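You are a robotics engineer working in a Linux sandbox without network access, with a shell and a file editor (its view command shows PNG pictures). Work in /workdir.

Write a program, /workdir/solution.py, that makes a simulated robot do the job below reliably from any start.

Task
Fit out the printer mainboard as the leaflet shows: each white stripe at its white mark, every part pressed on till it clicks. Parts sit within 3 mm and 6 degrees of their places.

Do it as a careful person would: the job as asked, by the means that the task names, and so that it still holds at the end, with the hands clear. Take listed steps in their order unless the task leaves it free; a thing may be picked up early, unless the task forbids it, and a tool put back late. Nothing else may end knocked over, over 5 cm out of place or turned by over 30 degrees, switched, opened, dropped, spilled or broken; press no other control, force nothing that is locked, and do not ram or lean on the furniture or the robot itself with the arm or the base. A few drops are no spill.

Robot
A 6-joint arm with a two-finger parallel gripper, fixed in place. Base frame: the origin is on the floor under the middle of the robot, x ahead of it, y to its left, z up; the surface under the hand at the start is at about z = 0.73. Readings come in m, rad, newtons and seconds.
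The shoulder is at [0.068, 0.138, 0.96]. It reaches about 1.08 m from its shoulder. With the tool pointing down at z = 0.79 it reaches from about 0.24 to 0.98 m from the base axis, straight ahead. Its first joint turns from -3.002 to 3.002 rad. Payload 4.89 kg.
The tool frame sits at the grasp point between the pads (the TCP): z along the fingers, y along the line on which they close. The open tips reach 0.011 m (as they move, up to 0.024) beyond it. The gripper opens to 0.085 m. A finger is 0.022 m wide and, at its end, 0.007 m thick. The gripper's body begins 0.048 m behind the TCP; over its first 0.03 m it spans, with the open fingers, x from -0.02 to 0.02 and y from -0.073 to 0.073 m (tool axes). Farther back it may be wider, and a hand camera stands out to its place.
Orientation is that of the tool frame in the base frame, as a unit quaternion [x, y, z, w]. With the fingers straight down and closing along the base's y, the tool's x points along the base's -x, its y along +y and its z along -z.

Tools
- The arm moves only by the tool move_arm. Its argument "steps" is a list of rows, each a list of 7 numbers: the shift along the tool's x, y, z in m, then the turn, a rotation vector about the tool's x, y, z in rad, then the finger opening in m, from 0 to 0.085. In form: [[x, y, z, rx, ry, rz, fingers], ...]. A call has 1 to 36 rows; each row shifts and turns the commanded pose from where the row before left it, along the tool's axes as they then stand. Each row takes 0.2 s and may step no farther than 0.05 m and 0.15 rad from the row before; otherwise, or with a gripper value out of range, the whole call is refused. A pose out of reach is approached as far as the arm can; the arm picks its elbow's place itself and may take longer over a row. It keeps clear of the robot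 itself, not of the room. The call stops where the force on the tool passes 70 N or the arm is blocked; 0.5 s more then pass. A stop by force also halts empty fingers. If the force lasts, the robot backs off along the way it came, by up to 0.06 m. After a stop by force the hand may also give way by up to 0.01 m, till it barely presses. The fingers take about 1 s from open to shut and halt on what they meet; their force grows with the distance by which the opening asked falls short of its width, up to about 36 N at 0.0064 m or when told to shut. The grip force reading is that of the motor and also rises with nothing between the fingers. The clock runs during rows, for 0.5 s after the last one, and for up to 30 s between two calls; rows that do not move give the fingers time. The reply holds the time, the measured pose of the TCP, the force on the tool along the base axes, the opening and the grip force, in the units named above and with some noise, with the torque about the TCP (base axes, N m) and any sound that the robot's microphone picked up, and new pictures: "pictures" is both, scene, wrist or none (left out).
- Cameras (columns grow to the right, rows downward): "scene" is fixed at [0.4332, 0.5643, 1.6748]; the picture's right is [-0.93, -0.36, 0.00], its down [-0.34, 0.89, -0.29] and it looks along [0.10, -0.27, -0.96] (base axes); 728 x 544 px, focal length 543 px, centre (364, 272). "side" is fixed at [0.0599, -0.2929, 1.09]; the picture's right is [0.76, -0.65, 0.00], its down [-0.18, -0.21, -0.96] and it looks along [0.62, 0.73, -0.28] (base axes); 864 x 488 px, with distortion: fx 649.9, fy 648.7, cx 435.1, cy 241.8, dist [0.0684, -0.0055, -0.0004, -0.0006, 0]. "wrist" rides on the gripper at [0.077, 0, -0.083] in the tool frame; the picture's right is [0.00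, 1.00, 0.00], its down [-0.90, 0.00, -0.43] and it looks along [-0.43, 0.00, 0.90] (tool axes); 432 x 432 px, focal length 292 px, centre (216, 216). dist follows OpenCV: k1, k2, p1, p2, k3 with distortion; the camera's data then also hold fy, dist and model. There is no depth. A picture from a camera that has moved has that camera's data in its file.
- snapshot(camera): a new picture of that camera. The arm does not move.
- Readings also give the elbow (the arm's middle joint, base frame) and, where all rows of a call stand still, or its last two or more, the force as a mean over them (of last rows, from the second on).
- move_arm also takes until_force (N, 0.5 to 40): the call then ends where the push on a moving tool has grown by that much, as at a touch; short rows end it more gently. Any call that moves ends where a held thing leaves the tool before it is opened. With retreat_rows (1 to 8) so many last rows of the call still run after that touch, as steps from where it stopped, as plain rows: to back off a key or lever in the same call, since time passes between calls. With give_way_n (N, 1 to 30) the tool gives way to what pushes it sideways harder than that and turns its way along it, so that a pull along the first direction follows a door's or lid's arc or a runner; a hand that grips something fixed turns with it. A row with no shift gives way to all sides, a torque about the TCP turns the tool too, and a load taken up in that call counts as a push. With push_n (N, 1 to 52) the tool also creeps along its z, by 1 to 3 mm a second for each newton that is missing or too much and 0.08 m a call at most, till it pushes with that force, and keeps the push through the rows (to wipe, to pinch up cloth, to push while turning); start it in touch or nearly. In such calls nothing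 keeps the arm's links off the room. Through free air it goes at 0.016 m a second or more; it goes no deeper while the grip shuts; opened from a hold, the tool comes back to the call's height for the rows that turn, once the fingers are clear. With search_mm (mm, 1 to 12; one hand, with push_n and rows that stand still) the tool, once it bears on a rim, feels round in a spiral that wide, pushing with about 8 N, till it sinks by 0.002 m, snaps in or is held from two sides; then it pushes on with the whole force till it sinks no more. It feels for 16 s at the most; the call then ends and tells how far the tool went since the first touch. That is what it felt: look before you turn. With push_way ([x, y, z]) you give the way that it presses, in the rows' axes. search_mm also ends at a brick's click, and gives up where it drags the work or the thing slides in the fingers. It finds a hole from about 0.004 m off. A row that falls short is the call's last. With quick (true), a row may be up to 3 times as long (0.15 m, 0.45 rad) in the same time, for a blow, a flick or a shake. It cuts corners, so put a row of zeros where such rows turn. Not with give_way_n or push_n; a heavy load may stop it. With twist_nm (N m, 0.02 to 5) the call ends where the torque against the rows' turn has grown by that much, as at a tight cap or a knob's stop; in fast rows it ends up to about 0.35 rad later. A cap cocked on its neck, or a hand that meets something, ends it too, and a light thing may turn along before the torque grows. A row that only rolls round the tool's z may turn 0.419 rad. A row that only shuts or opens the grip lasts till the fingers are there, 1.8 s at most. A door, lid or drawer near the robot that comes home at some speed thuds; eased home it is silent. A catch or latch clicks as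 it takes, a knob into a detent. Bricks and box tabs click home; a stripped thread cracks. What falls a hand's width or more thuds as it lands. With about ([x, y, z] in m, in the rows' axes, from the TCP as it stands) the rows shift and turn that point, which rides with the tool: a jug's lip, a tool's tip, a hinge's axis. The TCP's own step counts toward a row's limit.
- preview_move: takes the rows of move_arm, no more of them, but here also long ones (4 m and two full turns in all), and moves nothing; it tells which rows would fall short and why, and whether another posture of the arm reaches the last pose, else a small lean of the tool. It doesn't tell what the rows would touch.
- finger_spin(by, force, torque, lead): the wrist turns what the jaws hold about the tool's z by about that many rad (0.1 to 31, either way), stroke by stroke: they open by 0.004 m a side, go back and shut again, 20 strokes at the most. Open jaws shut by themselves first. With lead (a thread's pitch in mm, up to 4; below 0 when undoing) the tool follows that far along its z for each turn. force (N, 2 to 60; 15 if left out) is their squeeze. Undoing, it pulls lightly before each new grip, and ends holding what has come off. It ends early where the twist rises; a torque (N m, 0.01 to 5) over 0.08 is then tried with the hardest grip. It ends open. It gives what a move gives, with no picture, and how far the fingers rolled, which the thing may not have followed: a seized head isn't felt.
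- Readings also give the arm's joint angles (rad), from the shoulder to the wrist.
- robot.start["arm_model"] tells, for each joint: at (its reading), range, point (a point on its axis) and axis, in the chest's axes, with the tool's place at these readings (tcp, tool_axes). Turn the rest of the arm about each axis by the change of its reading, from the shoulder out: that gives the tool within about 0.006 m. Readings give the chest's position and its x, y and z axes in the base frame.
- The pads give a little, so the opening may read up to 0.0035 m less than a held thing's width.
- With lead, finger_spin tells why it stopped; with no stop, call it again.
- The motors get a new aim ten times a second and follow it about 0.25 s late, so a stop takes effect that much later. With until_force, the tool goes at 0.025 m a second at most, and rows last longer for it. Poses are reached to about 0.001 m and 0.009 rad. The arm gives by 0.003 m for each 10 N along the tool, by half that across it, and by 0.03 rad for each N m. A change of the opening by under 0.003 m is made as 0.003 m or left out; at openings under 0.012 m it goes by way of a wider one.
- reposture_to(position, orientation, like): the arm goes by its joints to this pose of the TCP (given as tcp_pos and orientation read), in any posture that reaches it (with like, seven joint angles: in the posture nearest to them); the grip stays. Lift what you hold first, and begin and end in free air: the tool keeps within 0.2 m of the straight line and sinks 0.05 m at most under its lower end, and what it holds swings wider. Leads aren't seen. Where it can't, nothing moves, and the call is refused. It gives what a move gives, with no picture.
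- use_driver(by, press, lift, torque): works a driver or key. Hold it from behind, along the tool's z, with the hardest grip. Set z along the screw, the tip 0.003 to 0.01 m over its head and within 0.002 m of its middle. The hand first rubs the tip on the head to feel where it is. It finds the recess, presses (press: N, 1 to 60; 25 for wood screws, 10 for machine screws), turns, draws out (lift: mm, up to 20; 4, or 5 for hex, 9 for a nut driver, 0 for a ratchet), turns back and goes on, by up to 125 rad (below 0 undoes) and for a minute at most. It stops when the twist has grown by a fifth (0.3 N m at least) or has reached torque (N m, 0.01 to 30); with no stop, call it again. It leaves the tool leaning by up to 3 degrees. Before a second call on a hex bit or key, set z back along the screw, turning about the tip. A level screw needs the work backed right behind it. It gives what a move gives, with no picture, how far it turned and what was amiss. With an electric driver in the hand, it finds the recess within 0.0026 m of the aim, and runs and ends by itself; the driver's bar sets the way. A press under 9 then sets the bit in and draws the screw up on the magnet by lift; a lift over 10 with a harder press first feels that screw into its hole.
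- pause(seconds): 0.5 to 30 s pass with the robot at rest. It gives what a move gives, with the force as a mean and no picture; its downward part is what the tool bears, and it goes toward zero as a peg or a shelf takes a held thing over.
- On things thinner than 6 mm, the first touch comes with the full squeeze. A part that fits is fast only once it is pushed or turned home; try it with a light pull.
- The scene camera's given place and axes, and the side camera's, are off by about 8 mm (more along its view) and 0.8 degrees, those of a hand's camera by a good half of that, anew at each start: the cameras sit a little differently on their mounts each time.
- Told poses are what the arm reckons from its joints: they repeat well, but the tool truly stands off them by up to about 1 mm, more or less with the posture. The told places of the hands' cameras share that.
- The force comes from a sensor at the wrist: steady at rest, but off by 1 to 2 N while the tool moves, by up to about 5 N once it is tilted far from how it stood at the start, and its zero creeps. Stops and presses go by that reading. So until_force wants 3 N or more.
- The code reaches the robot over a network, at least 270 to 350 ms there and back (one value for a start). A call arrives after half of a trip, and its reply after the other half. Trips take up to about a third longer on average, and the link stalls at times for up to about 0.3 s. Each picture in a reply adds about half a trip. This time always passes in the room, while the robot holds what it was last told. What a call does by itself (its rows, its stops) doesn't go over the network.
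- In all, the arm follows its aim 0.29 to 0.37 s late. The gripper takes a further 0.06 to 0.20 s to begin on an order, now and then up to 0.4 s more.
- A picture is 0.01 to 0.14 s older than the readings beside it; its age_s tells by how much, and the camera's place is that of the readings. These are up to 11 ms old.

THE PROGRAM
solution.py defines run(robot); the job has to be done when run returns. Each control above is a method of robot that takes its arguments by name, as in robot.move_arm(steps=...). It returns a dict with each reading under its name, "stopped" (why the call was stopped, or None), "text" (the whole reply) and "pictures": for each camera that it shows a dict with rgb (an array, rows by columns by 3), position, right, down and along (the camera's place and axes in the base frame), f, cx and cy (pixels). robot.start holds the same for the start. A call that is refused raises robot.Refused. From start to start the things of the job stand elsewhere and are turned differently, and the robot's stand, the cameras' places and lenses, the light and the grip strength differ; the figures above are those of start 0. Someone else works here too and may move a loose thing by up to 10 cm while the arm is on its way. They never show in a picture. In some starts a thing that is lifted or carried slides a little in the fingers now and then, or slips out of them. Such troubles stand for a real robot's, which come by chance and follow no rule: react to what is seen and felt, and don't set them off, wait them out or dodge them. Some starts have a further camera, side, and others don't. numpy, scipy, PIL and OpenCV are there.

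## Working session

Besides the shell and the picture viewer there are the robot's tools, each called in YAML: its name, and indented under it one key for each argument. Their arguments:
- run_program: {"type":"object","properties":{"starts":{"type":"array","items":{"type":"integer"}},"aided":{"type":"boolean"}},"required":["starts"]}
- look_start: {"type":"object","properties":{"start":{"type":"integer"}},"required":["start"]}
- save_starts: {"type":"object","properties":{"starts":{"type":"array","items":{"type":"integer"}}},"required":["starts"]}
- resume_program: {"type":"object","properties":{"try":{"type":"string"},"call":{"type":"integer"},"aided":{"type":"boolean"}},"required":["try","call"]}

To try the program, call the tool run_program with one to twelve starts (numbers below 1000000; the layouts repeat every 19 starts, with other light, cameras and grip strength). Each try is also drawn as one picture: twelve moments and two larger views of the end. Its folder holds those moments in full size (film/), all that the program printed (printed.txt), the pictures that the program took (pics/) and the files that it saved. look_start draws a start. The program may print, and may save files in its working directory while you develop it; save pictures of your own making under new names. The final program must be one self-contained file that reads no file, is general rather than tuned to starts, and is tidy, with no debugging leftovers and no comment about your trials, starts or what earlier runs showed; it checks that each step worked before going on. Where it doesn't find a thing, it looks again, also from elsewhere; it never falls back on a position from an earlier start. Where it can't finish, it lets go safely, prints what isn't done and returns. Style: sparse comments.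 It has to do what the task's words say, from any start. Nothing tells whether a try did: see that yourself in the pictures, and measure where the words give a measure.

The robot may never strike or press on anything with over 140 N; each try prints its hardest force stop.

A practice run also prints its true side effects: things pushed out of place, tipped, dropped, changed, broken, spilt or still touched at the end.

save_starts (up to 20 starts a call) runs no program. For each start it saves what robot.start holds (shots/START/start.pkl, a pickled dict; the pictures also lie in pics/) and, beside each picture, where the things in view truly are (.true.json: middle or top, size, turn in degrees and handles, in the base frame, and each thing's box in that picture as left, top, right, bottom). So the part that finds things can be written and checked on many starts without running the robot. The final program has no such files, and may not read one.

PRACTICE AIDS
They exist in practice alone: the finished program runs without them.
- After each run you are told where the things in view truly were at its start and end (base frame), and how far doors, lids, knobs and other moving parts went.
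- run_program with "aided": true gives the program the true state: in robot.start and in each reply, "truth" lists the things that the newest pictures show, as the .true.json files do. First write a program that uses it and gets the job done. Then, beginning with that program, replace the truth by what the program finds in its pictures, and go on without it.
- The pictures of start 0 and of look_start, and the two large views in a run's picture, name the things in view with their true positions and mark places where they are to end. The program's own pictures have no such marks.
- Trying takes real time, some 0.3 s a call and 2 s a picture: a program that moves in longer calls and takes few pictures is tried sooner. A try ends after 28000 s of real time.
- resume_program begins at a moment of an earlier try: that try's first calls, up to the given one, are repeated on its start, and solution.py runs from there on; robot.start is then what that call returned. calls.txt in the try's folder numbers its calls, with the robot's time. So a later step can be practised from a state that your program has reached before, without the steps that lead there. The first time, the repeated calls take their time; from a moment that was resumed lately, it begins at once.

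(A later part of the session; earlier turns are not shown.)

```bash
cd /workdir && ls && cat build.py && cat src/a_geom.py
```

```text
ba.py
base.py
build.py
calib.pkl
d0.npy
dbg.py
dims.py
dims2.py
fits.pkl
handfit.py
mont.py
ortho.py
pics
runs
shots
sol.py
solution.py
src
start0
t_calib.py
t_parts.py
truth.py
v
import glob,sys
parts=[open(f).read() for f in sorted(glob.glob('/workdir/src/[a-y]_*.py'))]
src=''.join(parts).rstrip()+'\n'
open('/workdir/sol.py','w').write(src)
if 'dev' in sys.argv: open('/workdir/solution.py','w').write(src+'\n\n'+open('/workdir/src/z_dev.py').read())
if 'final' in sys.argv: open('/workdir/solution.py','w').write(src)
"""Fits out the printer mainboard: drivers, terminal block, radio, relay, then the fan bridge."""
import itertools
from functools import cached_property

import cv2
import numpy as np
from scipy.optimize import least_squares
from scipy.spatial import ConvexHull
from scipy.spatial.transform import Rotation

MM = 1e-3
X, Y, Z = np.eye(3)
SIGNS = np.array(list(itertools.product((-1, 1), repeat=3)))


class Trouble(Exception):
    """A step did not work out."""


# ---------------------------------------------------------------- geometry

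def turn(rotvec):
    return Rotation.from_rotvec(np.reshape(rotvec, (-1, 3))).as_matrix().reshape(np.shape(rotvec) + (3,))


def pose(rot=np.eye(3), pos=(0, 0, 0)):
    rot, pos = np.asarray(rot, float), np.asarray(pos, float)
    T = np.zeros(np.broadcast_shapes(rot.shape[:-2], pos.shape[:-1]) + (4, 4))
    T[..., :3, :3], T[..., :3, 3], T[..., 3, 3] = rot, pos, 1
    return T


def shift(pos):
    return pose(pos=pos)


def inv(T):
    return np.linalg.inv(T)


def apply(T, points):
    return np.asarray(points) @ T[:3, :3].T + T[:3, 3]


def unit(v):
    return v / np.maximum(np.linalg.norm(v, axis=-1, keepdims=True), 1e-12)


def norm(v):
    return np.linalg.norm(v, axis=-1)


def angle_between(A, B):
    trace = (A[..., :3, :3] * B[..., :3, :3]).sum((-1, -2))
    return np.arccos(np.clip((trace - 1) / 2, -1, 1))


def swing(a, b):
    """Rotation vector of the shortest turn from direction a to direction b."""
    axis = np.cross(a, b)
    if norm(axis) < 1e-9:
        axis = np.cross(a, X if abs(a[0]) < 0.9 else Y) * 1e-9
    return unit(axis) * np.arctan2(norm(np.cross(a, b)), np.dot(a, b))


def nudged(T, step, centre):
    """T shifted by step[:3] and turned by step[3:] about its own point `centre`."""
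    rot = turn(step[..., 3:]) @ T[..., :3, :3]
    return pose(rot, T[..., :3, 3] + step[..., :3] + (T[..., :3, :3] - rot) @ centre)


def sphere_points(n):
    z = 1 - (2 * np.arange(n) + 1) / n
    a = np.arange(n) * np.pi * (3 - 5 ** 0.5)
    return np.c_[np.sqrt(1 - z * z) * np.cos(a), np.sqrt(1 - z * z) * np.sin(a), z]


class Boxes:
    """A set of oriented boxes."""

    def __init__(self, frames=(), halves=()):
        self.frames = np.reshape(frames, (-1, 4, 4))
        self.halves = np.reshape(halves, (-1, 3))

    @classmethod
    def from_mm(cls, rows):
        """Rows of x0, x1, y0, y1, z0, z1."""
        ends = np.array([row[:6] for row in rows], float).reshape(-1, 3, 2) * MM
        return cls(shift(ends.mean(2)), abs(ends[..., 1] - ends[..., 0]) / 2)

    def __add__(self, other):
        return Boxes(np.r_[self.frames, other.frames], np.r_[self.halves, other.halves])

    def __getitem__(self, which):
        return Boxes(self.frames[which], self.halves[which])

    def __len__(self):
        return len(self.halves)

    def at(self, T):
        return Boxes(T @ self.frames, self.halves)

    def grown(self, by):
        return Boxes(self.frames, self.halves + by)

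    def corners(self):
        return (SIGNS * self.halves[:, None]) @ self.frames[:, :3, :3].transpose(0, 2, 1) + self.frames[:, None, :3, 3]

    def local(self, points):
        return np.einsum('nbi,bij->nbj', np.reshape(points, (-1, 1, 3)) - self.frames[:, :3, 3], self.frames[:, :3, :3])

    def distance(self, points):
        """Distance from each point to the nearest box."""
        return norm(np.maximum(abs(self.local(points)) - self.halves, 0)).min(1, initial=1.0)

    def cast(self, eye, points):
        """First box on each ray from the eye: its range (1 at the point) and its index (-1 for none)."""
        origin = self.local(eye)
        way = self.local(points) - origin
        way[abs(way) < 1e-12] = 1e-12
        a, b = (-self.halves - origin) / way, (self.halves - origin) / way
        near, far = np.minimum(a, b).max(2), np.maximum(a, b).min(2)
        near[(near > far) | (far < 0)] = np.inf
        first = near.min(1)
        return first, np.where(np.isfinite(first), near.argmin(1), -1)

    def gaps(self, poses, others, limit=0.03):
        """Clearance to `others` (a lower bound, at most `limit`) of each of these boxes at each pose."""
        frames = np.reshape(poses, (-1, 1, 4, 4)) @ self.frames
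        out = np.full(frames.shape[:2], limit)
        rough = norm(np.maximum(abs(others.local(frames[..., :3, 3])) - others.halves, 0))
        n, i, j = np.nonzero(rough.reshape(*out.shape, -1) < (norm(self.halves) + limit)[:, None])
        if len(n):
            rel = inv(others.frames)[j] @ frames[n, i]
            rot, mine, theirs = rel[:, :3, :3].transpose(0, 2, 1), self.halves[i], others.halves[j]
            crossed = np.cross(rot[:, :, None], np.eye(3)).reshape(-1, 9, 3)
            axes = unit(np.concatenate([np.broadcast_to(np.eye(3), rot.shape), rot, crossed], 1))
            apart = (abs(axes @ rel[:, :3, 3:]) - abs(axes) @ theirs[..., None]
                     - abs(axes @ rel[:, :3, :3]) @ mine[..., None])[..., 0]
            np.minimum.at(out, (n, i), np.where(norm(axes) > 0.5, apart, -1).max(1))
        return out
```

```bash
cd /workdir && cat src/b_shapes.py && cat src/c_vision.py
```

```text
# ---------------------------------------------------------------- shapes of the things (mm)

DIRECTIONS = sphere_points(300)


class Shape:
    """A thing made of boxes. Its origin is the middle of its underside; a stripe lies toward -y."""

    def __init__(self, name, looks, solids, grips=1, symmetric=False, grain=2.0):
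        self.name, self.symmetric, self.grain = name, symmetric, grain * MM
        self.looks, self.colours = Boxes.from_mm(looks), np.array([row[6] for row in looks])
        self.solids, self.grips = Boxes.from_mm(solids), grips
        self.corners = self.solids.corners().reshape(-1, 3)
        self.centre = np.average(self.solids.frames[:, :3, 3], 0, self.solids.halves.prod(1))
        self.radius = norm(self.corners - self.centre).max()

    def middle(self, T):
        return apply(T, self.centre)

    @cached_property
    def skin(self):
        """Surface points, their colours, and the area that each shows toward each of DIRECTIONS."""
        points, normals, areas, colours = [], [], [], []
        for frame, half, colour in zip(self.looks.frames, self.looks.halves, self.colours):
            for axis, side in itertools.product(range(3), (-1, 1)):
                counts = np.maximum(np.round(2 * half / self.grain), 1).astype(int)
                counts[axis] = 1
                grid = np.stack(np.meshgrid(*[(np.arange(n) + 0.5) / n * 2 - 1 for n in counts]), -1).reshape(-1, 3)
                grid[:, axis] = side
                points.append(apply(frame, grid * half))
                normals += [np.eye(3)[axis] * side] * len(grid)
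                areas += [4 * half.prod() / half[axis] / len(grid)] * len(grid)
                colours += [colour] * len(grid)
        points, normals, areas, colours = np.vstack(points), np.array(normals), np.array(areas), np.array(colours)
        keep = (self.looks.distance(points + normals * 0.02 * MM) > 0) & (areas > 0.2 * self.grain ** 2)
        points, normals, areas, colours = points[keep], normals[keep], areas[keep], colours[keep]
        shown = np.maximum(DIRECTIONS @ normals.T, 0) * areas
        for row, way in zip(shown, DIRECTIONS):
            front = row > 0
            row[front] *= self.looks.cast(way * 10, points[front])[0] > 1 - 0.1 * MM / 10
        return points, np.array([SHADES.index(c) for c in colours]), shown.astype(np.float32)

    @cached_property
    def edges(self):
        """Points along the edges of the boxes, with the edges' directions."""
        points, ways = [], []
        for frame, half in zip(self.looks.frames, self.looks.halves):
            for axis, a, b in itertools.product(range(3), (-1, 1), (-1, 1)):
                reach = half[axis] - 0.8 * MM
                if reach > 0:
                    for t in np.linspace(-reach, reach, 2 + int(3 * reach / self.grain)):
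                        point = np.roll([0, a, b], axis) * half + np.eye(3)[axis] * t
                        points.append(apply(frame, point))
                        ways.append(np.eye(3)[axis])
        return np.array(points), np.array(ways)

    @cached_property
    def rests(self):
        """Poses in which it lies still on the plane z = 0, the upright one first."""
        hull = ConvexHull(self.corners)
        found = []
        for *normal, offset in sorted(np.unique(hull.equations.round(6), axis=0), key=lambda e: e[2]):
            T = pose(turn(swing(np.array(normal), -Z)), -offset * Z)
            T[:2, 3] -= self.middle(T)[:2]
            corners = apply(T, self.corners)
            foot = ConvexHull(corners[corners[:, 2] < 0.05 * MM, :2])
            if foot.equations[:, 2].max() < -0.8 * MM and self.middle(T)[2] < 30 * MM + self.corners[:, 2].max() / 2:
                found.append(T)
        return found


def block(x, y, half_x, half_y, z0, z1, *colour):
    return (x - half_x, x + half_x, y - half_y, y + half_y, z0, z1, *colour)


DRIVER = Shape('stepper driver',
               looks=[block(0, 0, 8.5, 11.5, 0, 8.1, 'black'), block(0, 0, 8.5, 11.5, 8.1, 9.7, 'purple'),
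                      block(0, 3, 6.4, 6.4, 9.7, 20.6, 'blue'), (-8.7, 8.7, -11.7, -7.9, 3.9, 10.5, 'white')],
               solids=[block(0, 0, 8.5, 11.5, 0, 9.7), block(0, 3, 6.4, 6.4, 9.7, 20.6)], grips=2)
SCREWS = (-12, -4, 4, 12)
TERMINAL = Shape('terminal block',
                 looks=[block(0, 0, 17, 8, 0, 19, 'orange'), (-17.2, 17.2, -8.4, -4.7, 15.6, 19.4, 'white'),
                        block(0, 0, 12, 3.5, -0.1, 0, 'hollow')]
                 + [block(x, 2, 2, 2, 19, 19.8, 'screw') for x in SCREWS]
                 + [block(x, -8, 2.5, 0.1, 8, 13, 'black') for x in SCREWS],
                 solids=[block(0, 0, 17, 8, 0, 19)])
RADIO = Shape('radio module',
              looks=[block(0, 0, 13, 18, 0, 10, 'black'), block(0, 0, 13, 18, 10, 11.6, 'red'),
                     block(0, 4, 8, 8.5, 11.6, 14.6, 'metal'), (-13.2, 13.2, -18.4, -14.5, 5.2, 12.3, 'white')],
              solids=[block(0, 0, 13, 18, 0, 11.6), block(0, 4, 8, 8.5, 11.6, 14.6)], grain=2.5)
RELAY = Shape('bed relay',
              looks=[block(0, 0, 11, 13, 0, 23, 'blue'), block(0, 0, 6, 5.5, 23, 23.1, 'print'),
                     block(0, 0, 7, 8, -0.1, 0, 'hollow')],
              solids=[block(0, 0, 11, 13, 0, 23)], symmetric=True, grain=2.5)
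BRIDGE_BOXES = [block(0, 0, 20, 20, 28, 41, 'black')] + [
    box for side in (-1, 1) for box in (block(side * 54.75, 0, 34.75, 11, 29, 32, 'yellow'),
                                        block(side * 83, 0, 6.5, 11, 0, 29, 'yellow'))]
BRIDGE = Shape('fan bridge', looks=BRIDGE_BOXES, solids=BRIDGE_BOXES, symmetric=True, grain=4.5)

# The leaflet's steps in their order, with each part's place on the mainboard.
PLACES = [(DRIVER, x, 26.9) for x in (-51, -17, 17, 51)] + [
    (TERMINAL, -55, -32.1), (RADIO, 55, -26.1), (RELAY, 0, -28.1), (BRIDGE, 0, 27)]
HEADER_HEIGHT = 6 * MM
HEADERS = [block(x, 26.9, 4.3, 7.3, 0, 5.7, 'black') for x in (-51, -17, 17, 51)] + [
    block(-55, -32.1, 12, 3.5, 0, 5.7, 'black'), block(55, -26.1, 7, 8, 0, 5.7, 'black'),
    block(0, -28.1, 7, 8, 0, 5.7, 'black'), block(-83, 27, 3.3, 7.3, 0, 5.7, 'white'), block(83, 27, 3.3, 7.3, 0, 5.7, 'white')]
MARKS = [block(x, 12, 8.5, 2, 0, 0.2, 'white') for x in (-51, -17, 17, 51)] + [
    block(-55, -44.1, 17, 2, 0, 0.2, 'white'), block(55, -47.1, 13, 2, 0, 0.2, 'white')]
CAPACITORS = [block(x, 54.5, 3.3, 3.3, 0, 8) for x in (-40, -5, 29, 64)]
CHIPS = [block(-28, -5, 6.5, 6, 0, 2), block(28, -3, 5, 3.5, 0, 2)]
BRACKETS = [block(a * 94, b * 62, 12, 12, -8, -0.5) for a in (-1, 1) for b in (-1, 1)]
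MAINBOARD = Shape('mainboard', looks=[block(0, 0, 93, 60, -0.2, 0, 'green')] + HEADERS + MARKS,
                  solids=[block(0, 0, 98, 65, -8, 0)] + HEADERS + CAPACITORS + CHIPS + BRACKETS, grain=3.5)
# What it stands on, in the mainboard's frame.
SPARES_TOP, TABLE_TOP = -8 * MM, -17 * MM
SPARES = Boxes.from_mm([block(0, 22, 280, 120, -40, SPARES_TOP / MM)])
TABLE = Boxes.from_mm([block(0, 0, 2000, 2000, -200, TABLE_TOP / MM)])


# ---------------------------------------------------------------- the hand (tool frame)

OPEN = 0.085
CAMERA = pose(np.array([[0, -0.9027, -0.4303], [1, 0, 0], [0, -0.4303, 0.9027]]), (0.077, 0, -0.0826))
DOWN = np.diag([-1.0, 1.0, -1.0])
PAD_HALF_WIDTH, PAD_LENGTH = 11 * MM, 37 * MM


def tip(opening):
    """How far the fingertips reach beyond the TCP: they swing on parallel links."""
    return np.sqrt(0.0575 ** 2 - (opening / 2 - 0.0057) ** 2) - 0.033


def fingers(opening, closing_to=None):
    """The pads and their backs, swept over a range of openings."""
    narrow = opening if closing_to is None else closing_to
    inner, outer, end = narrow / 2 / MM, opening / 2 / MM, tip(narrow) / MM
    return Boxes.from_mm([(-x, x, side * inner, side * (outer + y), end - 38, end - z)
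                          for side in (-1, 1) for x, y, z in ((11, 7.5, 0), (7.5, 13.5, 6))])


def hand_body(opening):
    half, end = opening / 2 / MM, tip(opening) / MM
    knuckles = [(-19, 19, side * half, side * (half + 33), -50, end - 37) for side in (-1, 1)]
    return (Boxes.from_mm(knuckles + [(-20, 20, -73, 73, -80, -44), (-39, 39, -42, 42, -200, -72),
                                      (-60, -38, -20, 20, -118, -72), (38, 80, -6, 6, -122, -92)])
            + Boxes.from_mm([(-15, 15, -15, 15, -28, 1)]).at(CAMERA))


# ---------------------------------------------------------------- pictures

SHADES = ('black', 'white', 'blue', 'purple', 'orange', 'red', 'yellow', 'green', 'metal', 'screw', 'print', 'hollow')
NO_SHARP_EDGE = ('screw', 'print', 'hollow')


def ramp(value, low, high):
    return np.clip((value - low) / (high - low), 0, 1)


class Lens:
    """What is learnt about a camera during the job: its error on its mount and its colour cast."""

    def __init__(self):
        self.error, self.cast = np.eye(4), np.ones(3, np.float32)


class View:
    def __init__(self, picture, lens, opening=None):
        self.rgb, self.lens, self.opening = picture['rgb'].astype(np.float32), lens, opening
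        axes = np.array([picture['right'], picture['down'], picture['along']]).T
        self.told = pose(Rotation.from_matrix(axes).as_matrix(), picture['position'])
        self.f, self.mid = picture['f'], np.array([picture['cx'], picture['cy']]) - 0.5
        self.size = np.array(self.rgb.shape[1::-1])
        self.tool = self.told @ inv(CAMERA)
        self.hand = Boxes()
        if opening is not None:
            self.hand = (fingers(opening) + hand_body(opening)[:3]).at(self.tool)

    @property
    def T(self):
        return self.told @ self.lens.error

    def project(self, points):
        q = apply(inv(self.T), points)
        return q[..., :2] / np.maximum(q[..., 2:], 0.005) * self.f + self.mid

    def rays(self, pixels):
        flat = (np.asarray(pixels) - self.mid) / self.f
        return np.concatenate([flat, np.ones_like(flat[..., :1])], -1) @ self.T[:3, :3].T

    def on_plane(self, pixels, z):
        rays = self.rays(pixels)
        return self.T[:3, 3] + rays * (z - self.T[2, 3]) / np.minimum(rays[..., 2:], -1e-3)

    def pixel_area(self, point):
        """Area that a pixel covers at that point, across the ray."""
        q = apply(inv(self.T), point)
        return q[2] ** 3 / norm(q) / self.f ** 2

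    def mask(self, boxes):
        out = np.zeros(self.rgb.shape[:2], np.uint8)
        for corners in boxes.corners():
            if apply(inv(self.T), corners)[:, 2].max() > 0.01:
                cv2.fillConvexPoly(out, cv2.convexHull(self.project(corners).round().astype(np.int32)), 1)
        return out > 0

    @cached_property
    def hidden(self):
        return self.mask(self.hand.grown(1.5 * MM))

    def sees(self, point, radius=0.0):
        pixels = self.project(point + radius * np.array([X, -X, Y, -Y])).round().astype(int)
        return bool(((pixels >= 0) & (pixels < self.size)).all() and not self.hidden[pixels[:, 1], pixels[:, 0]].any())

    @cached_property
    def colour(self):
        """How far each pixel has each colour, from 0 to 1."""
        smooth = cv2.GaussianBlur(self.rgb / self.lens.cast, (0, 0), 0.8)
        hue, sat, val = cv2.split(cv2.cvtColor(smooth + 3, cv2.COLOR_RGB2HSV))
        plain = (sat < 0.15) & (val > 45) & (val < 200) & ~self.hidden
        level = val / (np.median(val[plain]) if plain.sum() > 3000 else 100)

        def tinted(low, high, least):
            off = abs((hue - (low + high) / 2 + 180) % 360 - 180) - (high - low) / 2
            return ramp(off, 5, -3) * ramp(sat, least - 0.08, least + 0.08) * ramp(val, 14, 26)

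        c = dict(blue=tinted(195, 238, 0.4), purple=tinted(245, 300, 0.35), orange=tinted(14, 34, 0.74),
                 red=tinted(345, 368, 0.55), yellow=tinted(42, 62, 0.72), green=tinted(100, 160, 0.2),
                 pink=tinted(305, 345, 0.35))
        grey = ramp(sat, 0.42, 0.26)
        c['black'] = np.maximum(ramp(level, 0.74, 0.52) * grey, ramp(val, 30, 16))
        c['white'] = ramp(level, 1.1, 1.45) * ramp(sat, 0.32, 0.2)
        c['metal'] = grey * (1 - c['black'])
        c['screw'] = ramp(sat, 0.7, 0.45)
        c['print'] = cv2.dilate(ramp(sat, 0.62, 0.4) * ramp(level, 1.0, 1.3), np.ones((5, 5)))
        c['hollow'] = ramp(val / cv2.dilate(val * (sat > 0.6), np.ones((25, 25))).clip(1), 0.55, 0.3)
        return c

    def evidence(self, blur, held):
        """For each shade, how much each pixel speaks for it (positive) or against it."""
        store = self.__dict__.setdefault('_evidence', {})
        if (blur, held) not in store:
            c = self.colour
            e = {name: 2 * c[name] - 1 for name in SHADES}
            e['white'] = 2 * c['white'] + 0.8 * c['metal'] - 1
            e['purple'] = 2 * np.maximum(c['purple'], 0.7 * np.maximum(c['black'], c['blue'])) - 1
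            e['blue'] = 2 * np.maximum(c['blue'], 0.35 * c['black']) - 1
            e['metal'] = 1.5 * c['metal'] + 0.6 * c['black'] - 1
            e['hollow'] = np.maximum(2.2 * c['hollow'], 1.3 * np.maximum(c['orange'], c['blue'])) - 1
            e['print'] = 1.6 * c['print'] - 1 + 0.8 * np.maximum(c['blue'], cv2.blur(c['blue'], (9, 9)))
            maps = []
            for name in SHADES:
                layer = e[name].astype(np.float32)
                if name == 'black' or not held:
                    layer[self.hidden] = 0
                maps.append(np.pad(cv2.GaussianBlur(layer, (0, 0), blur), 1))
            store[blur, held] = np.array(maps)
        return store[blur, held]


def agreement(shape, poses, views, blur=0.7, held=False):
    """How well the pictures show the shape at each pose: the evidence summed over its pixels, and their number."""
    points, shades, shown = shape.skin
    poses = np.reshape(poses, (-1, 4, 4))
    total, area = np.zeros(len(poses)), np.zeros(len(poses))
    for view in views:
        maps = view.evidence(blur, held)
        rel = (inv(view.T) @ poses).astype(np.float32)
        middle = rel[:, :3, :3] @ shape.centre + rel[:, :3, 3]
        facing = (-np.einsum('nij,ni->nj', rel[:, :3, :3], middle) @ DIRECTIONS.T).argmax(1)
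        scale = view.f ** 2 * norm(middle) / np.maximum(middle[:, 2], 0.02) ** 3
        for part in np.array_split(np.arange(len(poses)), 1 + len(poses) * len(points) // 300000):
            q = rel[part, :3, :3] @ points.T.astype(np.float32) + rel[part, :3, 3:]
            zoom = np.float32(view.f) / np.maximum(q[:, 2], 0.005)
            u, v = [np.clip(q[:, k] * zoom + np.float32(view.mid[k] + 1.5), 0, view.size[k] + 1).astype(np.int32) for k in (0, 1)]
            seen, weights = maps[shades, v, u], shown[facing[part]]
            total[part] += (seen * weights).sum(1) * scale[part]
            area[part] += ((seen != 0) * weights).sum(1) * scale[part]
    return total, area


def match(shape, T, views, held=False):
    total, area = agreement(shape, T, views, held=held)
    return total[0] / max(area[0], 1.0)


def climb(shape, poses, views, spread, rounds, blur, tries=24, held=False, axes=np.eye(3)):
    """Random local search from several poses at once; spread holds three shifts and three turns along `axes`."""
    rng = np.random.default_rng(0)
    poses = np.reshape(poses, (-1, 4, 4))
    for k in range(rounds):
        steps = rng.normal(size=(len(poses), tries, 6)) * spread * 0.3 ** (k / rounds)
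        steps *= rng.random(steps.shape) < 0.6
        steps[:, 0] = 0
        trial = nudged(poses[:, None], steps @ np.kron(np.eye(2), axes.T), shape.centre)
        scores = agreement(shape, trial, views, blur, held)[0].reshape(len(poses), -1)
        poses = trial[np.arange(len(poses)), scores.argmax(1)]
    return poses, scores.max(1)


def distinct(shape, poses, scores, count, apart):
    """The best poses that differ from each other by a turn of `apart` or by their place."""
    order, kept = np.argsort(-scores), []
    twin = pose(turn(np.pi * Z))
    middles = poses[:, :3, :3] @ shape.centre + poses[:, :3, 3]
    while len(order) and len(kept) < count:
        best = order[0]
        kept.append(best)
        off = angle_between(poses[order], poses[best])
        if shape.symmetric:
            off = np.minimum(off, angle_between(poses[order], poses[best] @ twin))
        order = order[(off > apart) | (norm(middles[order] - middles[best]) > 0.5 * shape.radius)]
    return poses[kept], scores[kept]


def find_edges(shape, T, view, reach, cover=Boxes()):
    """Pairs the shape's visible colour edges with the nearest such edges in the picture."""
    points, ways = shape.edges
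    world, ways = apply(T, points), ways @ T[:3, :3].T
    eye, boxes = view.T[:3, 3], shape.looks.at(T)
    pixels, ranges = view.project(world), norm(world - eye)
    along = view.project(world + ways * 0.1 * MM) - pixels
    keep = (norm(along) > 0.03 * MM * view.f / ranges) & ((pixels > 5) & (pixels < view.size - 6)).all(1)
    keep[keep] = (1 - (boxes + view.hand + cover).cast(eye, world[keep])[0]) * ranges[keep] < 0.1 * MM
    points, world, pixels, along, ranges = points[keep], world[keep], pixels[keep], unit(along[keep]), ranges[keep]
    across = along[:, ::-1] * (1, -1)

    names = np.r_[shape.colours, ['black'] * len(view.hand), ['cover'] * len(cover), ['']]
    sides = [names[(boxes + view.hand + cover).cast(eye, eye + view.rays(pixels + across * d))[1]] for d in (-1.2, -0.1, 0.1, 1.2)]
    keep = (sides[0] == sides[1]) & (sides[2] == sides[3]) & (sides[0] != sides[3])
    keep &= ~np.isin(sides[0], NO_SHARP_EDGE + ('cover',)) & ~np.isin(sides[3], NO_SHARP_EDGE + ('cover',))
    points, pixels, along, across = points[keep], pixels[keep], along[keep], across[keep]
    if not len(points):
        return points, pixels, across, np.zeros(0)

    offsets = np.arange(-reach - 1, reach + 1.01, 0.25)

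    def profile(image, extra):
        at = pixels[:, None] + across[:, None] * (offsets + extra)[:, None]
        return sum(cv2.remap(image, (at + along[:, None] * k).astype(np.float32), None, cv2.INTER_LINEAR) for k in (-1, 0, 1)) / 3

    before, after = profile(view.rgb, -0.75), profile(view.rgb, 0.75)
    step = norm(after - before)
    fits = np.zeros(step.shape)
    for name in set(shape.colours) - set(NO_SHARP_EDGE):
        sign = (sides[3][keep] == name) * 1.0 - (sides[0][keep] == name)
        fits += sign[:, None] * (profile(view.colour[name], 1.5) - profile(view.colour[name], -1.5))
    merit = step / (norm(after + before) / 2 + 60) * (0.1 + fits.clip(0, 1)) * np.exp(-0.5 * (offsets / reach) ** 2)
    pick = np.where(abs(offsets) <= reach, merit, -1).argmax(1)
    rows = np.arange(len(pick))
    window = step * (abs(offsets - offsets[pick, None]) <= 1)
    peak = np.maximum(window - 0.75 * window.max(1, keepdims=True), 1e-9)
    found = (peak * offsets).sum(1) / peak.sum(1)
    weight = ramp(step[rows, pick], 6, 25) * (0.2 + 0.8 * ramp(fits[rows, pick], 0, 0.4))
    return points, pixels + across * found[:, None], across, weight


def fit_edges(shape, T, views, leeway=None, axes=np.eye(3), prior=None, reaches=(3, 2.5, 2, 1.5, 1.5), cover=Boxes()):
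    """Refines a pose on edges. Returns it with the share of the edges that the pictures bear out."""
    prior = T if prior is None else prior
    leeway = np.array((0.01,) * 3 + (0.3,) * 3 if leeway is None else leeway)
    stiffness = np.kron(np.eye(2), axes.T) / leeway[:, None]
    support = 0.0
    for reach in reaches:
        pairs = [find_edges(shape, T, view, reach, cover) for view in views]
        if sum(len(pair[0]) for pair in pairs) < 10:
            return T, 0.0
        for _ in range(3):
            rows, misses, weights = [], [], []
            for view, (points, pixels, across, weight) in zip(views, pairs):
                world = apply(T, points)
                q = apply(inv(view.T), world)
                slope = np.c_[across, -(across * q[:, :2]).sum(1) / q[:, 2]] * view.f / q[:, 2:] @ view.T[:3, :3].T
                rows.append(np.c_[slope, np.cross(world - shape.middle(T), slope)])
                misses.append(((pixels - view.project(world)) * across).sum(1))
                weights.append(weight)
            rows, misses, weights = np.vstack(rows), np.concatenate(misses), np.concatenate(weights)
            trust = np.sqrt(weights / (1 + (misses / (0.3 * reach)) ** 2))
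            back = np.r_[shape.middle(prior) - shape.middle(T), Rotation.from_matrix(prior[:3, :3] @ T[:3, :3].T).as_rotvec()]
            step = np.linalg.lstsq(np.r_[rows * trust[:, None], stiffness], np.r_[misses * trust, stiffness @ back], rcond=None)[0]
            T = nudged(T, step, shape.centre)
        support = np.mean(weights * np.exp(-(misses / 0.9) ** 2))
    return T, support


ORIENTATIONS = np.array([turn(np.pi * Z * k / 9) @ turn(swing(up, Z)) for up in sphere_points(110) for k in range(18)])


def search(shape, near, views, cover=Boxes()):
    """Finds a part in any pose near a point. Returns its pose, how well it matches, and its lead over other poses."""
    lying = np.array([turn(np.pi * Z * k / 12) @ T[:3, :3] for T in shape.rests for k in range(24)])
    rots = np.r_[lying, ORIENTATIONS]
    poses = pose(rots, near - rots @ shape.centre)
    spread = np.r_[[3 * MM] * 3, [3 * MM / shape.radius] * 3]
    coarse = max(2, round(2 * MM / views[0].pixel_area(near) ** 0.5))
    poses, _ = distinct(shape, poses, agreement(shape, poses, views, coarse)[0], 40, 0.3)
    poses, _ = climb(shape, np.r_[poses, pose(lying, near - lying @ shape.centre)], views, spread * (1.5, 1.5, 1.5, 0, 0, 0.5), 2, coarse, 12)
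    poses, _ = distinct(shape, poses, agreement(shape, poses, views, coarse)[0], 36, 0.3)
    poses, scores = climb(shape, poses, views, spread, 6, coarse / 2)
    poses, _ = distinct(shape, poses, scores, 12, 0.5)
    poses, scores = climb(shape, poses, views, spread / 2, 8, 0.7)
    poses, _ = distinct(shape, poses, scores, 6, 0.3)
    fitted = [fit_edges(shape, T, views, cover=cover) for T in poses]
    poses = np.array([T for T, _ in fitted])
    total, area = agreement(shape, poses, views)
    scores = total / area.max(initial=1.0) + 0.3 * np.array([support for _, support in fitted])
    poses, scores = distinct(shape, poses, scores, 2, 0.5)
    return poses[0], scores[0], scores[0] - scores[1] if len(scores) > 1 else 1.0


def fit_board(T, view, spread=6 * MM):
    """The mainboard's pose in one picture, from a guess that may be some mm off."""
    spread = np.array([spread, spread, spread / 2, 0, 0, spread * 4])
    poses, _ = climb(MAINBOARD, [T] * 4, [view], spread, 6, 4, 40)
    poses, scores = climb(MAINBOARD, poses, [view], spread / 3, 6, 1.5, 30)
    return fit_edges(MAINBOARD, poses[scores.argmax()], [view], (0.01, 0.01, 0.01, 0.02, 0.02, 0.1))


def calibrate(lens, board, views):
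    """Solves for the camera's mount error and the level mainboard's pose; views are pairs of view and board fit."""
    pairs = [find_edges(MAINBOARD, T, view, 1.5) for view, T in views]
    board = nudged(board, np.r_[0, 0, 0, swing(board[:3, 2], Z)], np.zeros(3))

    def unpack(x):
        lens.error = pose(turn(x[3:6]), x[:3])
        return nudged(board, np.r_[x[6:9], 0, 0, x[9]], np.zeros(3))

    def misses(x):
        T = unpack(x)
        return np.concatenate([((view.project(apply(T, points)) - pixels) * across).sum(1) * np.sqrt(weight)
                               for (view, _), (points, pixels, across, weight) in zip(views, pairs)] + [x[:6] / 0.005])

    best = least_squares(misses, np.zeros(10), loss='soft_l1', f_scale=0.5, x_scale=0.001)
    return unpack(best.x), np.median(abs(best.fun))
```

```bash
cd /workdir && cat t_calib.py t_parts.py dbg.py mont.py base.py truth.py solution.py
```

```text
import pickle,time,sys
from sol import *
np.set_printoptions(precision=4,suppress=True,linewidth=200)
for sh in (DRIVER,TERMINAL,RADIO,RELAY,BRIDGE,MAINBOARD):
    t=time.time(); print(sh.name,len(sh.skin[0]),len(sh.edges[0]),[np.round(T[2,:3],2).tolist() for T in sh.rests] if sh is not MAINBOARD else '',round(time.time()-t,2))
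out={}
for s in (1,2,3,4,5,6,9,11,15,16):
    L=pickle.load(open(f'runs/004_start{s}/log.pkl','rb')); lens=Lens(); t=time.time()
    c=[x for n,r in L for x in r.get('truth',[]) if x['name']=='printer mainboard'][0]['centre']
    B=pose(turn(-np.pi/2*Z),c); V=[]; sup=[]
    v=View(dict(L)['first']['pictures']['wrist'],lens,OPEN)
    m=v.mask(SPARES.at(B))&~v.mask(MAINBOARD.solids.at(B))&~v.hidden; g=np.median(v.rgb[m],0); lens.cast=g/g.mean()
    for n,r in L:
        if n=='board':
            v=View(r['pictures']['wrist'],lens,OPEN); T,su=fit_board(B,v); V.append((v,T)); sup.append((round(su,2),round(match(MAINBOARD,T,[v]),2)))
    B2,med=calibrate(lens,V[0][1],V)
    r=dict(L)['touch']; tz=View(r['pictures']['wrist'],lens,0).tool[2,3]-tip(0)
    print(s,g,(lens.error[:3,3]*1e3).round(1),((B2[:3,3]-c)*1e3).round(1),'touch',round((tz-B2[2,3])*1e3,2),round(med,2),np.array(sup).T.tolist(),round(time.time()-t,1))
    out[s]=(lens,B2)
pickle.dump(out,open('calib.pkl','wb'))
import pickle,time,sys
from dbg import *
np.set_printoptions(precision=4,suppress=True,linewidth=200)
C=pickle.load(open('calib.pkl','rb')); fits=[]; ims=[]
rng=np.random.default_rng(1); n_ok=0
for s,(lens,B) in C.items():
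    L=pickle.load(open(f'runs/004_start{s}/log.pkl','rb'))
    tb=[x for n,r in L for x in r.get('truth',[]) if x['name']=='printer mainboard'][0]['centre']; off=B[:3,3]-tb
    for name in dict.fromkeys(n for n,r in L if n[-1].isdigit()):
        R=[r for n,r in L if n==name]; w=name.split(); sh=SH[' '.join(w[:2])]; c=np.array(w[2:],float)
        tr=[x for x in R[0]['truth'] if x['name']==sh.name and norm(np.array(x['centre'])-c)<0.003]
        if not tr: continue
        V=[View(r['pictures']['wrist'],lens,OPEN) for r in R]; t=time.time()
        T,sc,lead=search(sh,c+off+rng.normal(size=3)*0.002+([0,0,0.008] if sh is BRIDGE and tr[0]['tilt']==0 else 0),V)
        e=(boxmid(sh,T)-c-off)*1e3; bad=norm(e)>1.5 or abs(tilt(T)-tr[0]['tilt'])>3 or sc<0.75 or lead<0.08
        if bad:
            print(s,sh.name,e.round(1),'tilt',round(tilt(T),1),tr[0]['tilt'],'score %.2f lead %.2f t %.1f'%(sc,lead,time.time()-t))
            ims+=[overlay(sh,T,v,2,55) for v in V]
        else: n_ok+=1
        fits.append((s,name,T,sc,lead,e,tilt(T)-tr[0]['tilt']))
print(n_ok,len(fits)); pickle.dump(fits,open('fits.pkl','wb'))
if ims: mont(ims[:48],'v/a.png',8)
from sol import *
import sol
from mont import mont
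def overlay(shape,T,v,s=3,half=55):
    im=cv2.resize(np.clip(v.rgb[...,::-1]*1.3,0,255).astype(np.uint8),None,fx=s,fy=s,interpolation=cv2.INTER_CUBIC)
    P,_=shape.edges; W=apply(T,P); eye=v.T[:3,3]
    k=(1-shape.looks.at(T).cast(eye,W)[0])*norm(W-eye)<1e-4
    for u in v.project(W[k]): cv2.circle(im,tuple(np.round(u*s+(s-1)/2).astype(int).tolist()),1,(0,255,255) if shape is not BRIDGE else (255,0,255),-1)
    c=np.clip(v.project(shape.middle(T)),half,v.size-half)
    x,y=((c-half)*s).astype(int)
    return im[y:y+2*half*s,x:x+2*half*s]
SH={s.name:s for s in (DRIVER,TERMINAL,RADIO,RELAY,BRIDGE)}
def boxmid(sh,T): return apply(T,(sh.corners.max(0)+sh.corners.min(0))/2)
def tilt(T): return np.degrees(np.arccos(np.clip(T[2,2],-1,1)))
import sys,cv2,numpy as np
def mont(files,out,cols=3,s=1.0,crop=None):
    ims=[cv2.imread(f) if isinstance(f,str) else f for f in files]
    if crop: ims=[i[crop[1]:crop[3],crop[0]:crop[2]] for i in ims]
    ims=[cv2.resize(i,None,fx=s,fy=s,interpolation=cv2.INTER_CUBIC) for i in ims]
    h=max(i.shape[0] for i in ims);w=max(i.shape[1] for i in ims)
    rows=(len(ims)+cols-1)//cols
    M=np.zeros((rows*h,cols*w,3),np.uint8)
    for k,i in enumerate(ims): M[k//cols*h:k//cols*h+i.shape[0],k%cols*w:k%cols*w+i.shape[1]]=i
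    cv2.imwrite(out,M)
if __name__=='__main__':
    mont(sys.argv[4:],sys.argv[1],int(sys.argv[2]),float(sys.argv[3]))
import numpy as np, cv2, pickle, json
from scipy.spatial.transform import Rotation as Rot
def pose(r): return np.array(r['tcp_pos']), Rot.from_quat(r['orientation']).as_matrix()
def Rz(a): return Rot.from_euler('z',a).as_matrix()
DOWN=np.diag([-1.,1,-1])
class Arm:
    def __init__(s,robot):
        s.robot=robot; s.r=robot.start; s.p,s.R=pose(s.r); s.w=0.085
    def go(s,p,R=None,w=None,step=0.045,rstep=0.14,hold=0,**kw):
        R=s.R if R is None else R; p=np.array(p,float)
        if w is not None: s.w=w
        rv=Rot.from_matrix(s.R.T@R).as_rotvec()
        n=max(1,int(np.ceil(max(np.linalg.norm(p-s.p)/step,np.linalg.norm(rv)/rstep))))
        rows=[];Rc=s.R
        for i in range(n):
            rows.append([*(Rc.T@(p-s.p)/n),*(rv/n),s.w]); Rc=Rc@Rot.from_rotvec(rv/n).as_matrix()
        rows+=[[0]*6+[s.w]]*hold
        rows=[[float(x) for x in r] for r in rows]
        while len(rows)>36:
            s.robot.move_arm(steps=rows[:36]); rows=rows[36:]
        s.r=s.robot.move_arm(steps=rows,**kw)
        s.p,s.R=p,R
        if s.r['stopped']: s.p,s.R=pose(s.r)
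        return s.r
import json,pickle,glob
def things(i):
    out={}
    res=[]
    for c in ['scene','wrist','side']:
        try: t=json.load(open(f'shots/{i}/pics/000_{c}.true.json'))['things']
        except: continue
        for x in t:
            k=(x['name'],tuple(x.get('centre',x.get('top',[]))))
            if k not in out: out[k]=x
    return list(out.values())
if __name__=='__main__':
  for i in range(19):
    s=pickle.load(open(f'shots/{i}/start.pkl','rb'))
    print('---',i,s['tcp_pos'],s['orientation'],s['chest position'],s['arm_model']['point'][1],list(s['pictures']))
    line=''
    for x in sorted(things(i),key=lambda x:x['name']):
        n=x['name'].replace('stepper driver','drv').replace('printer ','').replace('mainboard leaflet','leaf')
        line+=f"{n} {x.get('centre')} {x.get('yaw')} t{x.get('tilt')}"+(f" {x.get('size')}" if n not in('drv','bed relay','radio module','terminal block','fan bridge','mainboard','spares board','leaf') else '')+"; "
    print(line.replace(', ',','))
import numpy as np, cv2, pickle, json
from scipy.spatial.transform import Rotation as Rot
def pose(r): return np.array(r['tcp_pos']), Rot.from_quat(r['orientation']).as_matrix()
def Rz(a): return Rot.from_euler('z',a).as_matrix()
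DOWN=np.diag([-1.,1,-1])
class Arm:
    def __init__(s,robot):
        s.robot=robot; s.r=robot.start; s.p,s.R=pose(s.r); s.w=0.085
    def go(s,p,R=None,w=None,step=0.045,rstep=0.14,hold=0,**kw):
        R=s.R if R is None else R; p=np.array(p,float)
        if w is not None: s.w=w
        rv=Rot.from_matrix(s.R.T@R).as_rotvec()
        n=max(1,int(np.ceil(max(np.linalg.norm(p-s.p)/step,np.linalg.norm(rv)/rstep))))
        rows=[];Rc=s.R
        for i in range(n):
            rows.append([*(Rc.T@(p-s.p)/n),*(rv/n),s.w]); Rc=Rc@Rot.from_rotvec(rv/n).as_matrix()
        rows+=[[0]*6+[s.w]]*hold
        rows=[[float(x) for x in r] for r in rows]
        while len(rows)>36:
            s.robot.move_arm(steps=rows[:36]); rows=rows[36:]
        s.r=s.robot.move_arm(steps=rows,**kw)
        s.p,s.R=p,R
        if s.r['stopped']: s.p,s.R=pose(s.r)
        return s.r
CAM=np.array([0.077,0,-0.083]); AL=np.array([-0.43,0,0.903])
def Ry(a): return Rot.from_euler('y',a).as_matrix()
def run(robot):
    a=Arm(robot)
    log=[('start',robot.start)]
    def rec(name,r):
        if r['stopped']: print(name,r['stopped'])
        log.append((name,r)); a.p,a.R=pose(r)
    def look(target,dist,yaw,tilt,name):
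        R=Rz(np.radians(yaw))@Ry(np.radians(tilt))@DOWN
        c=np.array(target)-dist*(R@AL)
        rec(name,a.go(c-R@CAM,R,hold=2,pictures='wrist'))
    T=robot.start['truth']
    drv=[t for t in T if t['name']=='fan bridge']
    rec('first',a.go([0.52,0.28,1.05],DOWN,hold=2,pictures='wrist'))
    B=[t for t in T+a.r['truth'] if t['name']=='printer mainboard']
    if B: B=np.array(B[0]['centre'])
    else:
        from scipy import ndimage
        p=a.r['pictures']['wrist']; im=p['rgb'].astype(float)
        m=ndimage.binary_opening(ndimage.binary_closing((im[...,1]>1.25*im[...,2])&(im[...,1]>1.8*im[...,0]),iterations=3),iterations=3)
        l,n=ndimage.label(m); k=np.argmax(np.bincount(l.ravel())[1:])+1; v,u=ndimage.center_of_mass(l==k)
        d=p['along']+p['right']*(u-216)/p['f']+p['down']*(v-216)/p['f']; B=p['position']+d*(0.747-p['position'][2])/d[2]
        print('board',B)
    for yaw,tilt,d in ((0,0,0.26),(-75,0,0.24),(20,-22,0.22),(20,18,0.22),(115,0,0.24)):
        look(B,d,yaw,tilt,'board')
    a.go(B+[-0.05,0,0.24],Rz(0.8)@DOWN)
    for dy in (0.0,-0.1):
        rec('leaf',a.go(B+[-0.03,dy,0.27],Ry(-0.4)@DOWN,hold=2,pictures='wrist'))
    for dx,dy in ((0.05,-0.26),(0.05,0),(0.05,0.26),(-0.12,0.26),(-0.12,0),(-0.12,-0.26)):
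        rec('survey',a.go(B+[dx,dy,0.23],DOWN,hold=2,pictures='wrist'))
    things={}
    for n,r in log:
        for t in r.get('truth',[]):
            if t['name'] in('stepper driver','terminal block','bed relay','radio module','fan bridge'): things[(t['name'],round(t['centre'][0],2),round(t['centre'][1],2))]=t
    sg=1
    for t in sorted(things.values(),key=lambda t:t['centre'][1]):
        c=np.array(t['centre']); br=t['name']=='fan bridge'
        a.go(a.p+[-0.01,0,0.04])
        base=np.degrees(np.arctan2(c[1],c[0]))*0.6
        for yaw in (-55*sg,55*sg):
            look(c,0.22 if br else 0.155,base+yaw,0,t['name']+' %.3f %.3f %.3f'%tuple(c))
        sg=-sg
    ps=np.array([t['centre'][:2] for t in things.values()])
    C=[B[:2]+[x,y] for x in (-0.03,0.02,0.07) for y in (-0.14,-0.18,-0.22,0.14,0.18)]
    c=max(C,key=lambda c:np.linalg.norm(ps-c,axis=1).min())
    a.go(a.p+[-0.02,0,0.06])
    rec('up',a.go([*c,0.85],DOWN,w=0.0,hold=1))
    rec('closed',a.go([*c,0.768],hold=3,pictures='wrist'))
    rec('touch',a.go([*c,0.757],step=0.001,until_force=4,pictures='wrist'))
    a.go([*c,0.85])
    pickle.dump(log,open('log.pkl','wb'))
```

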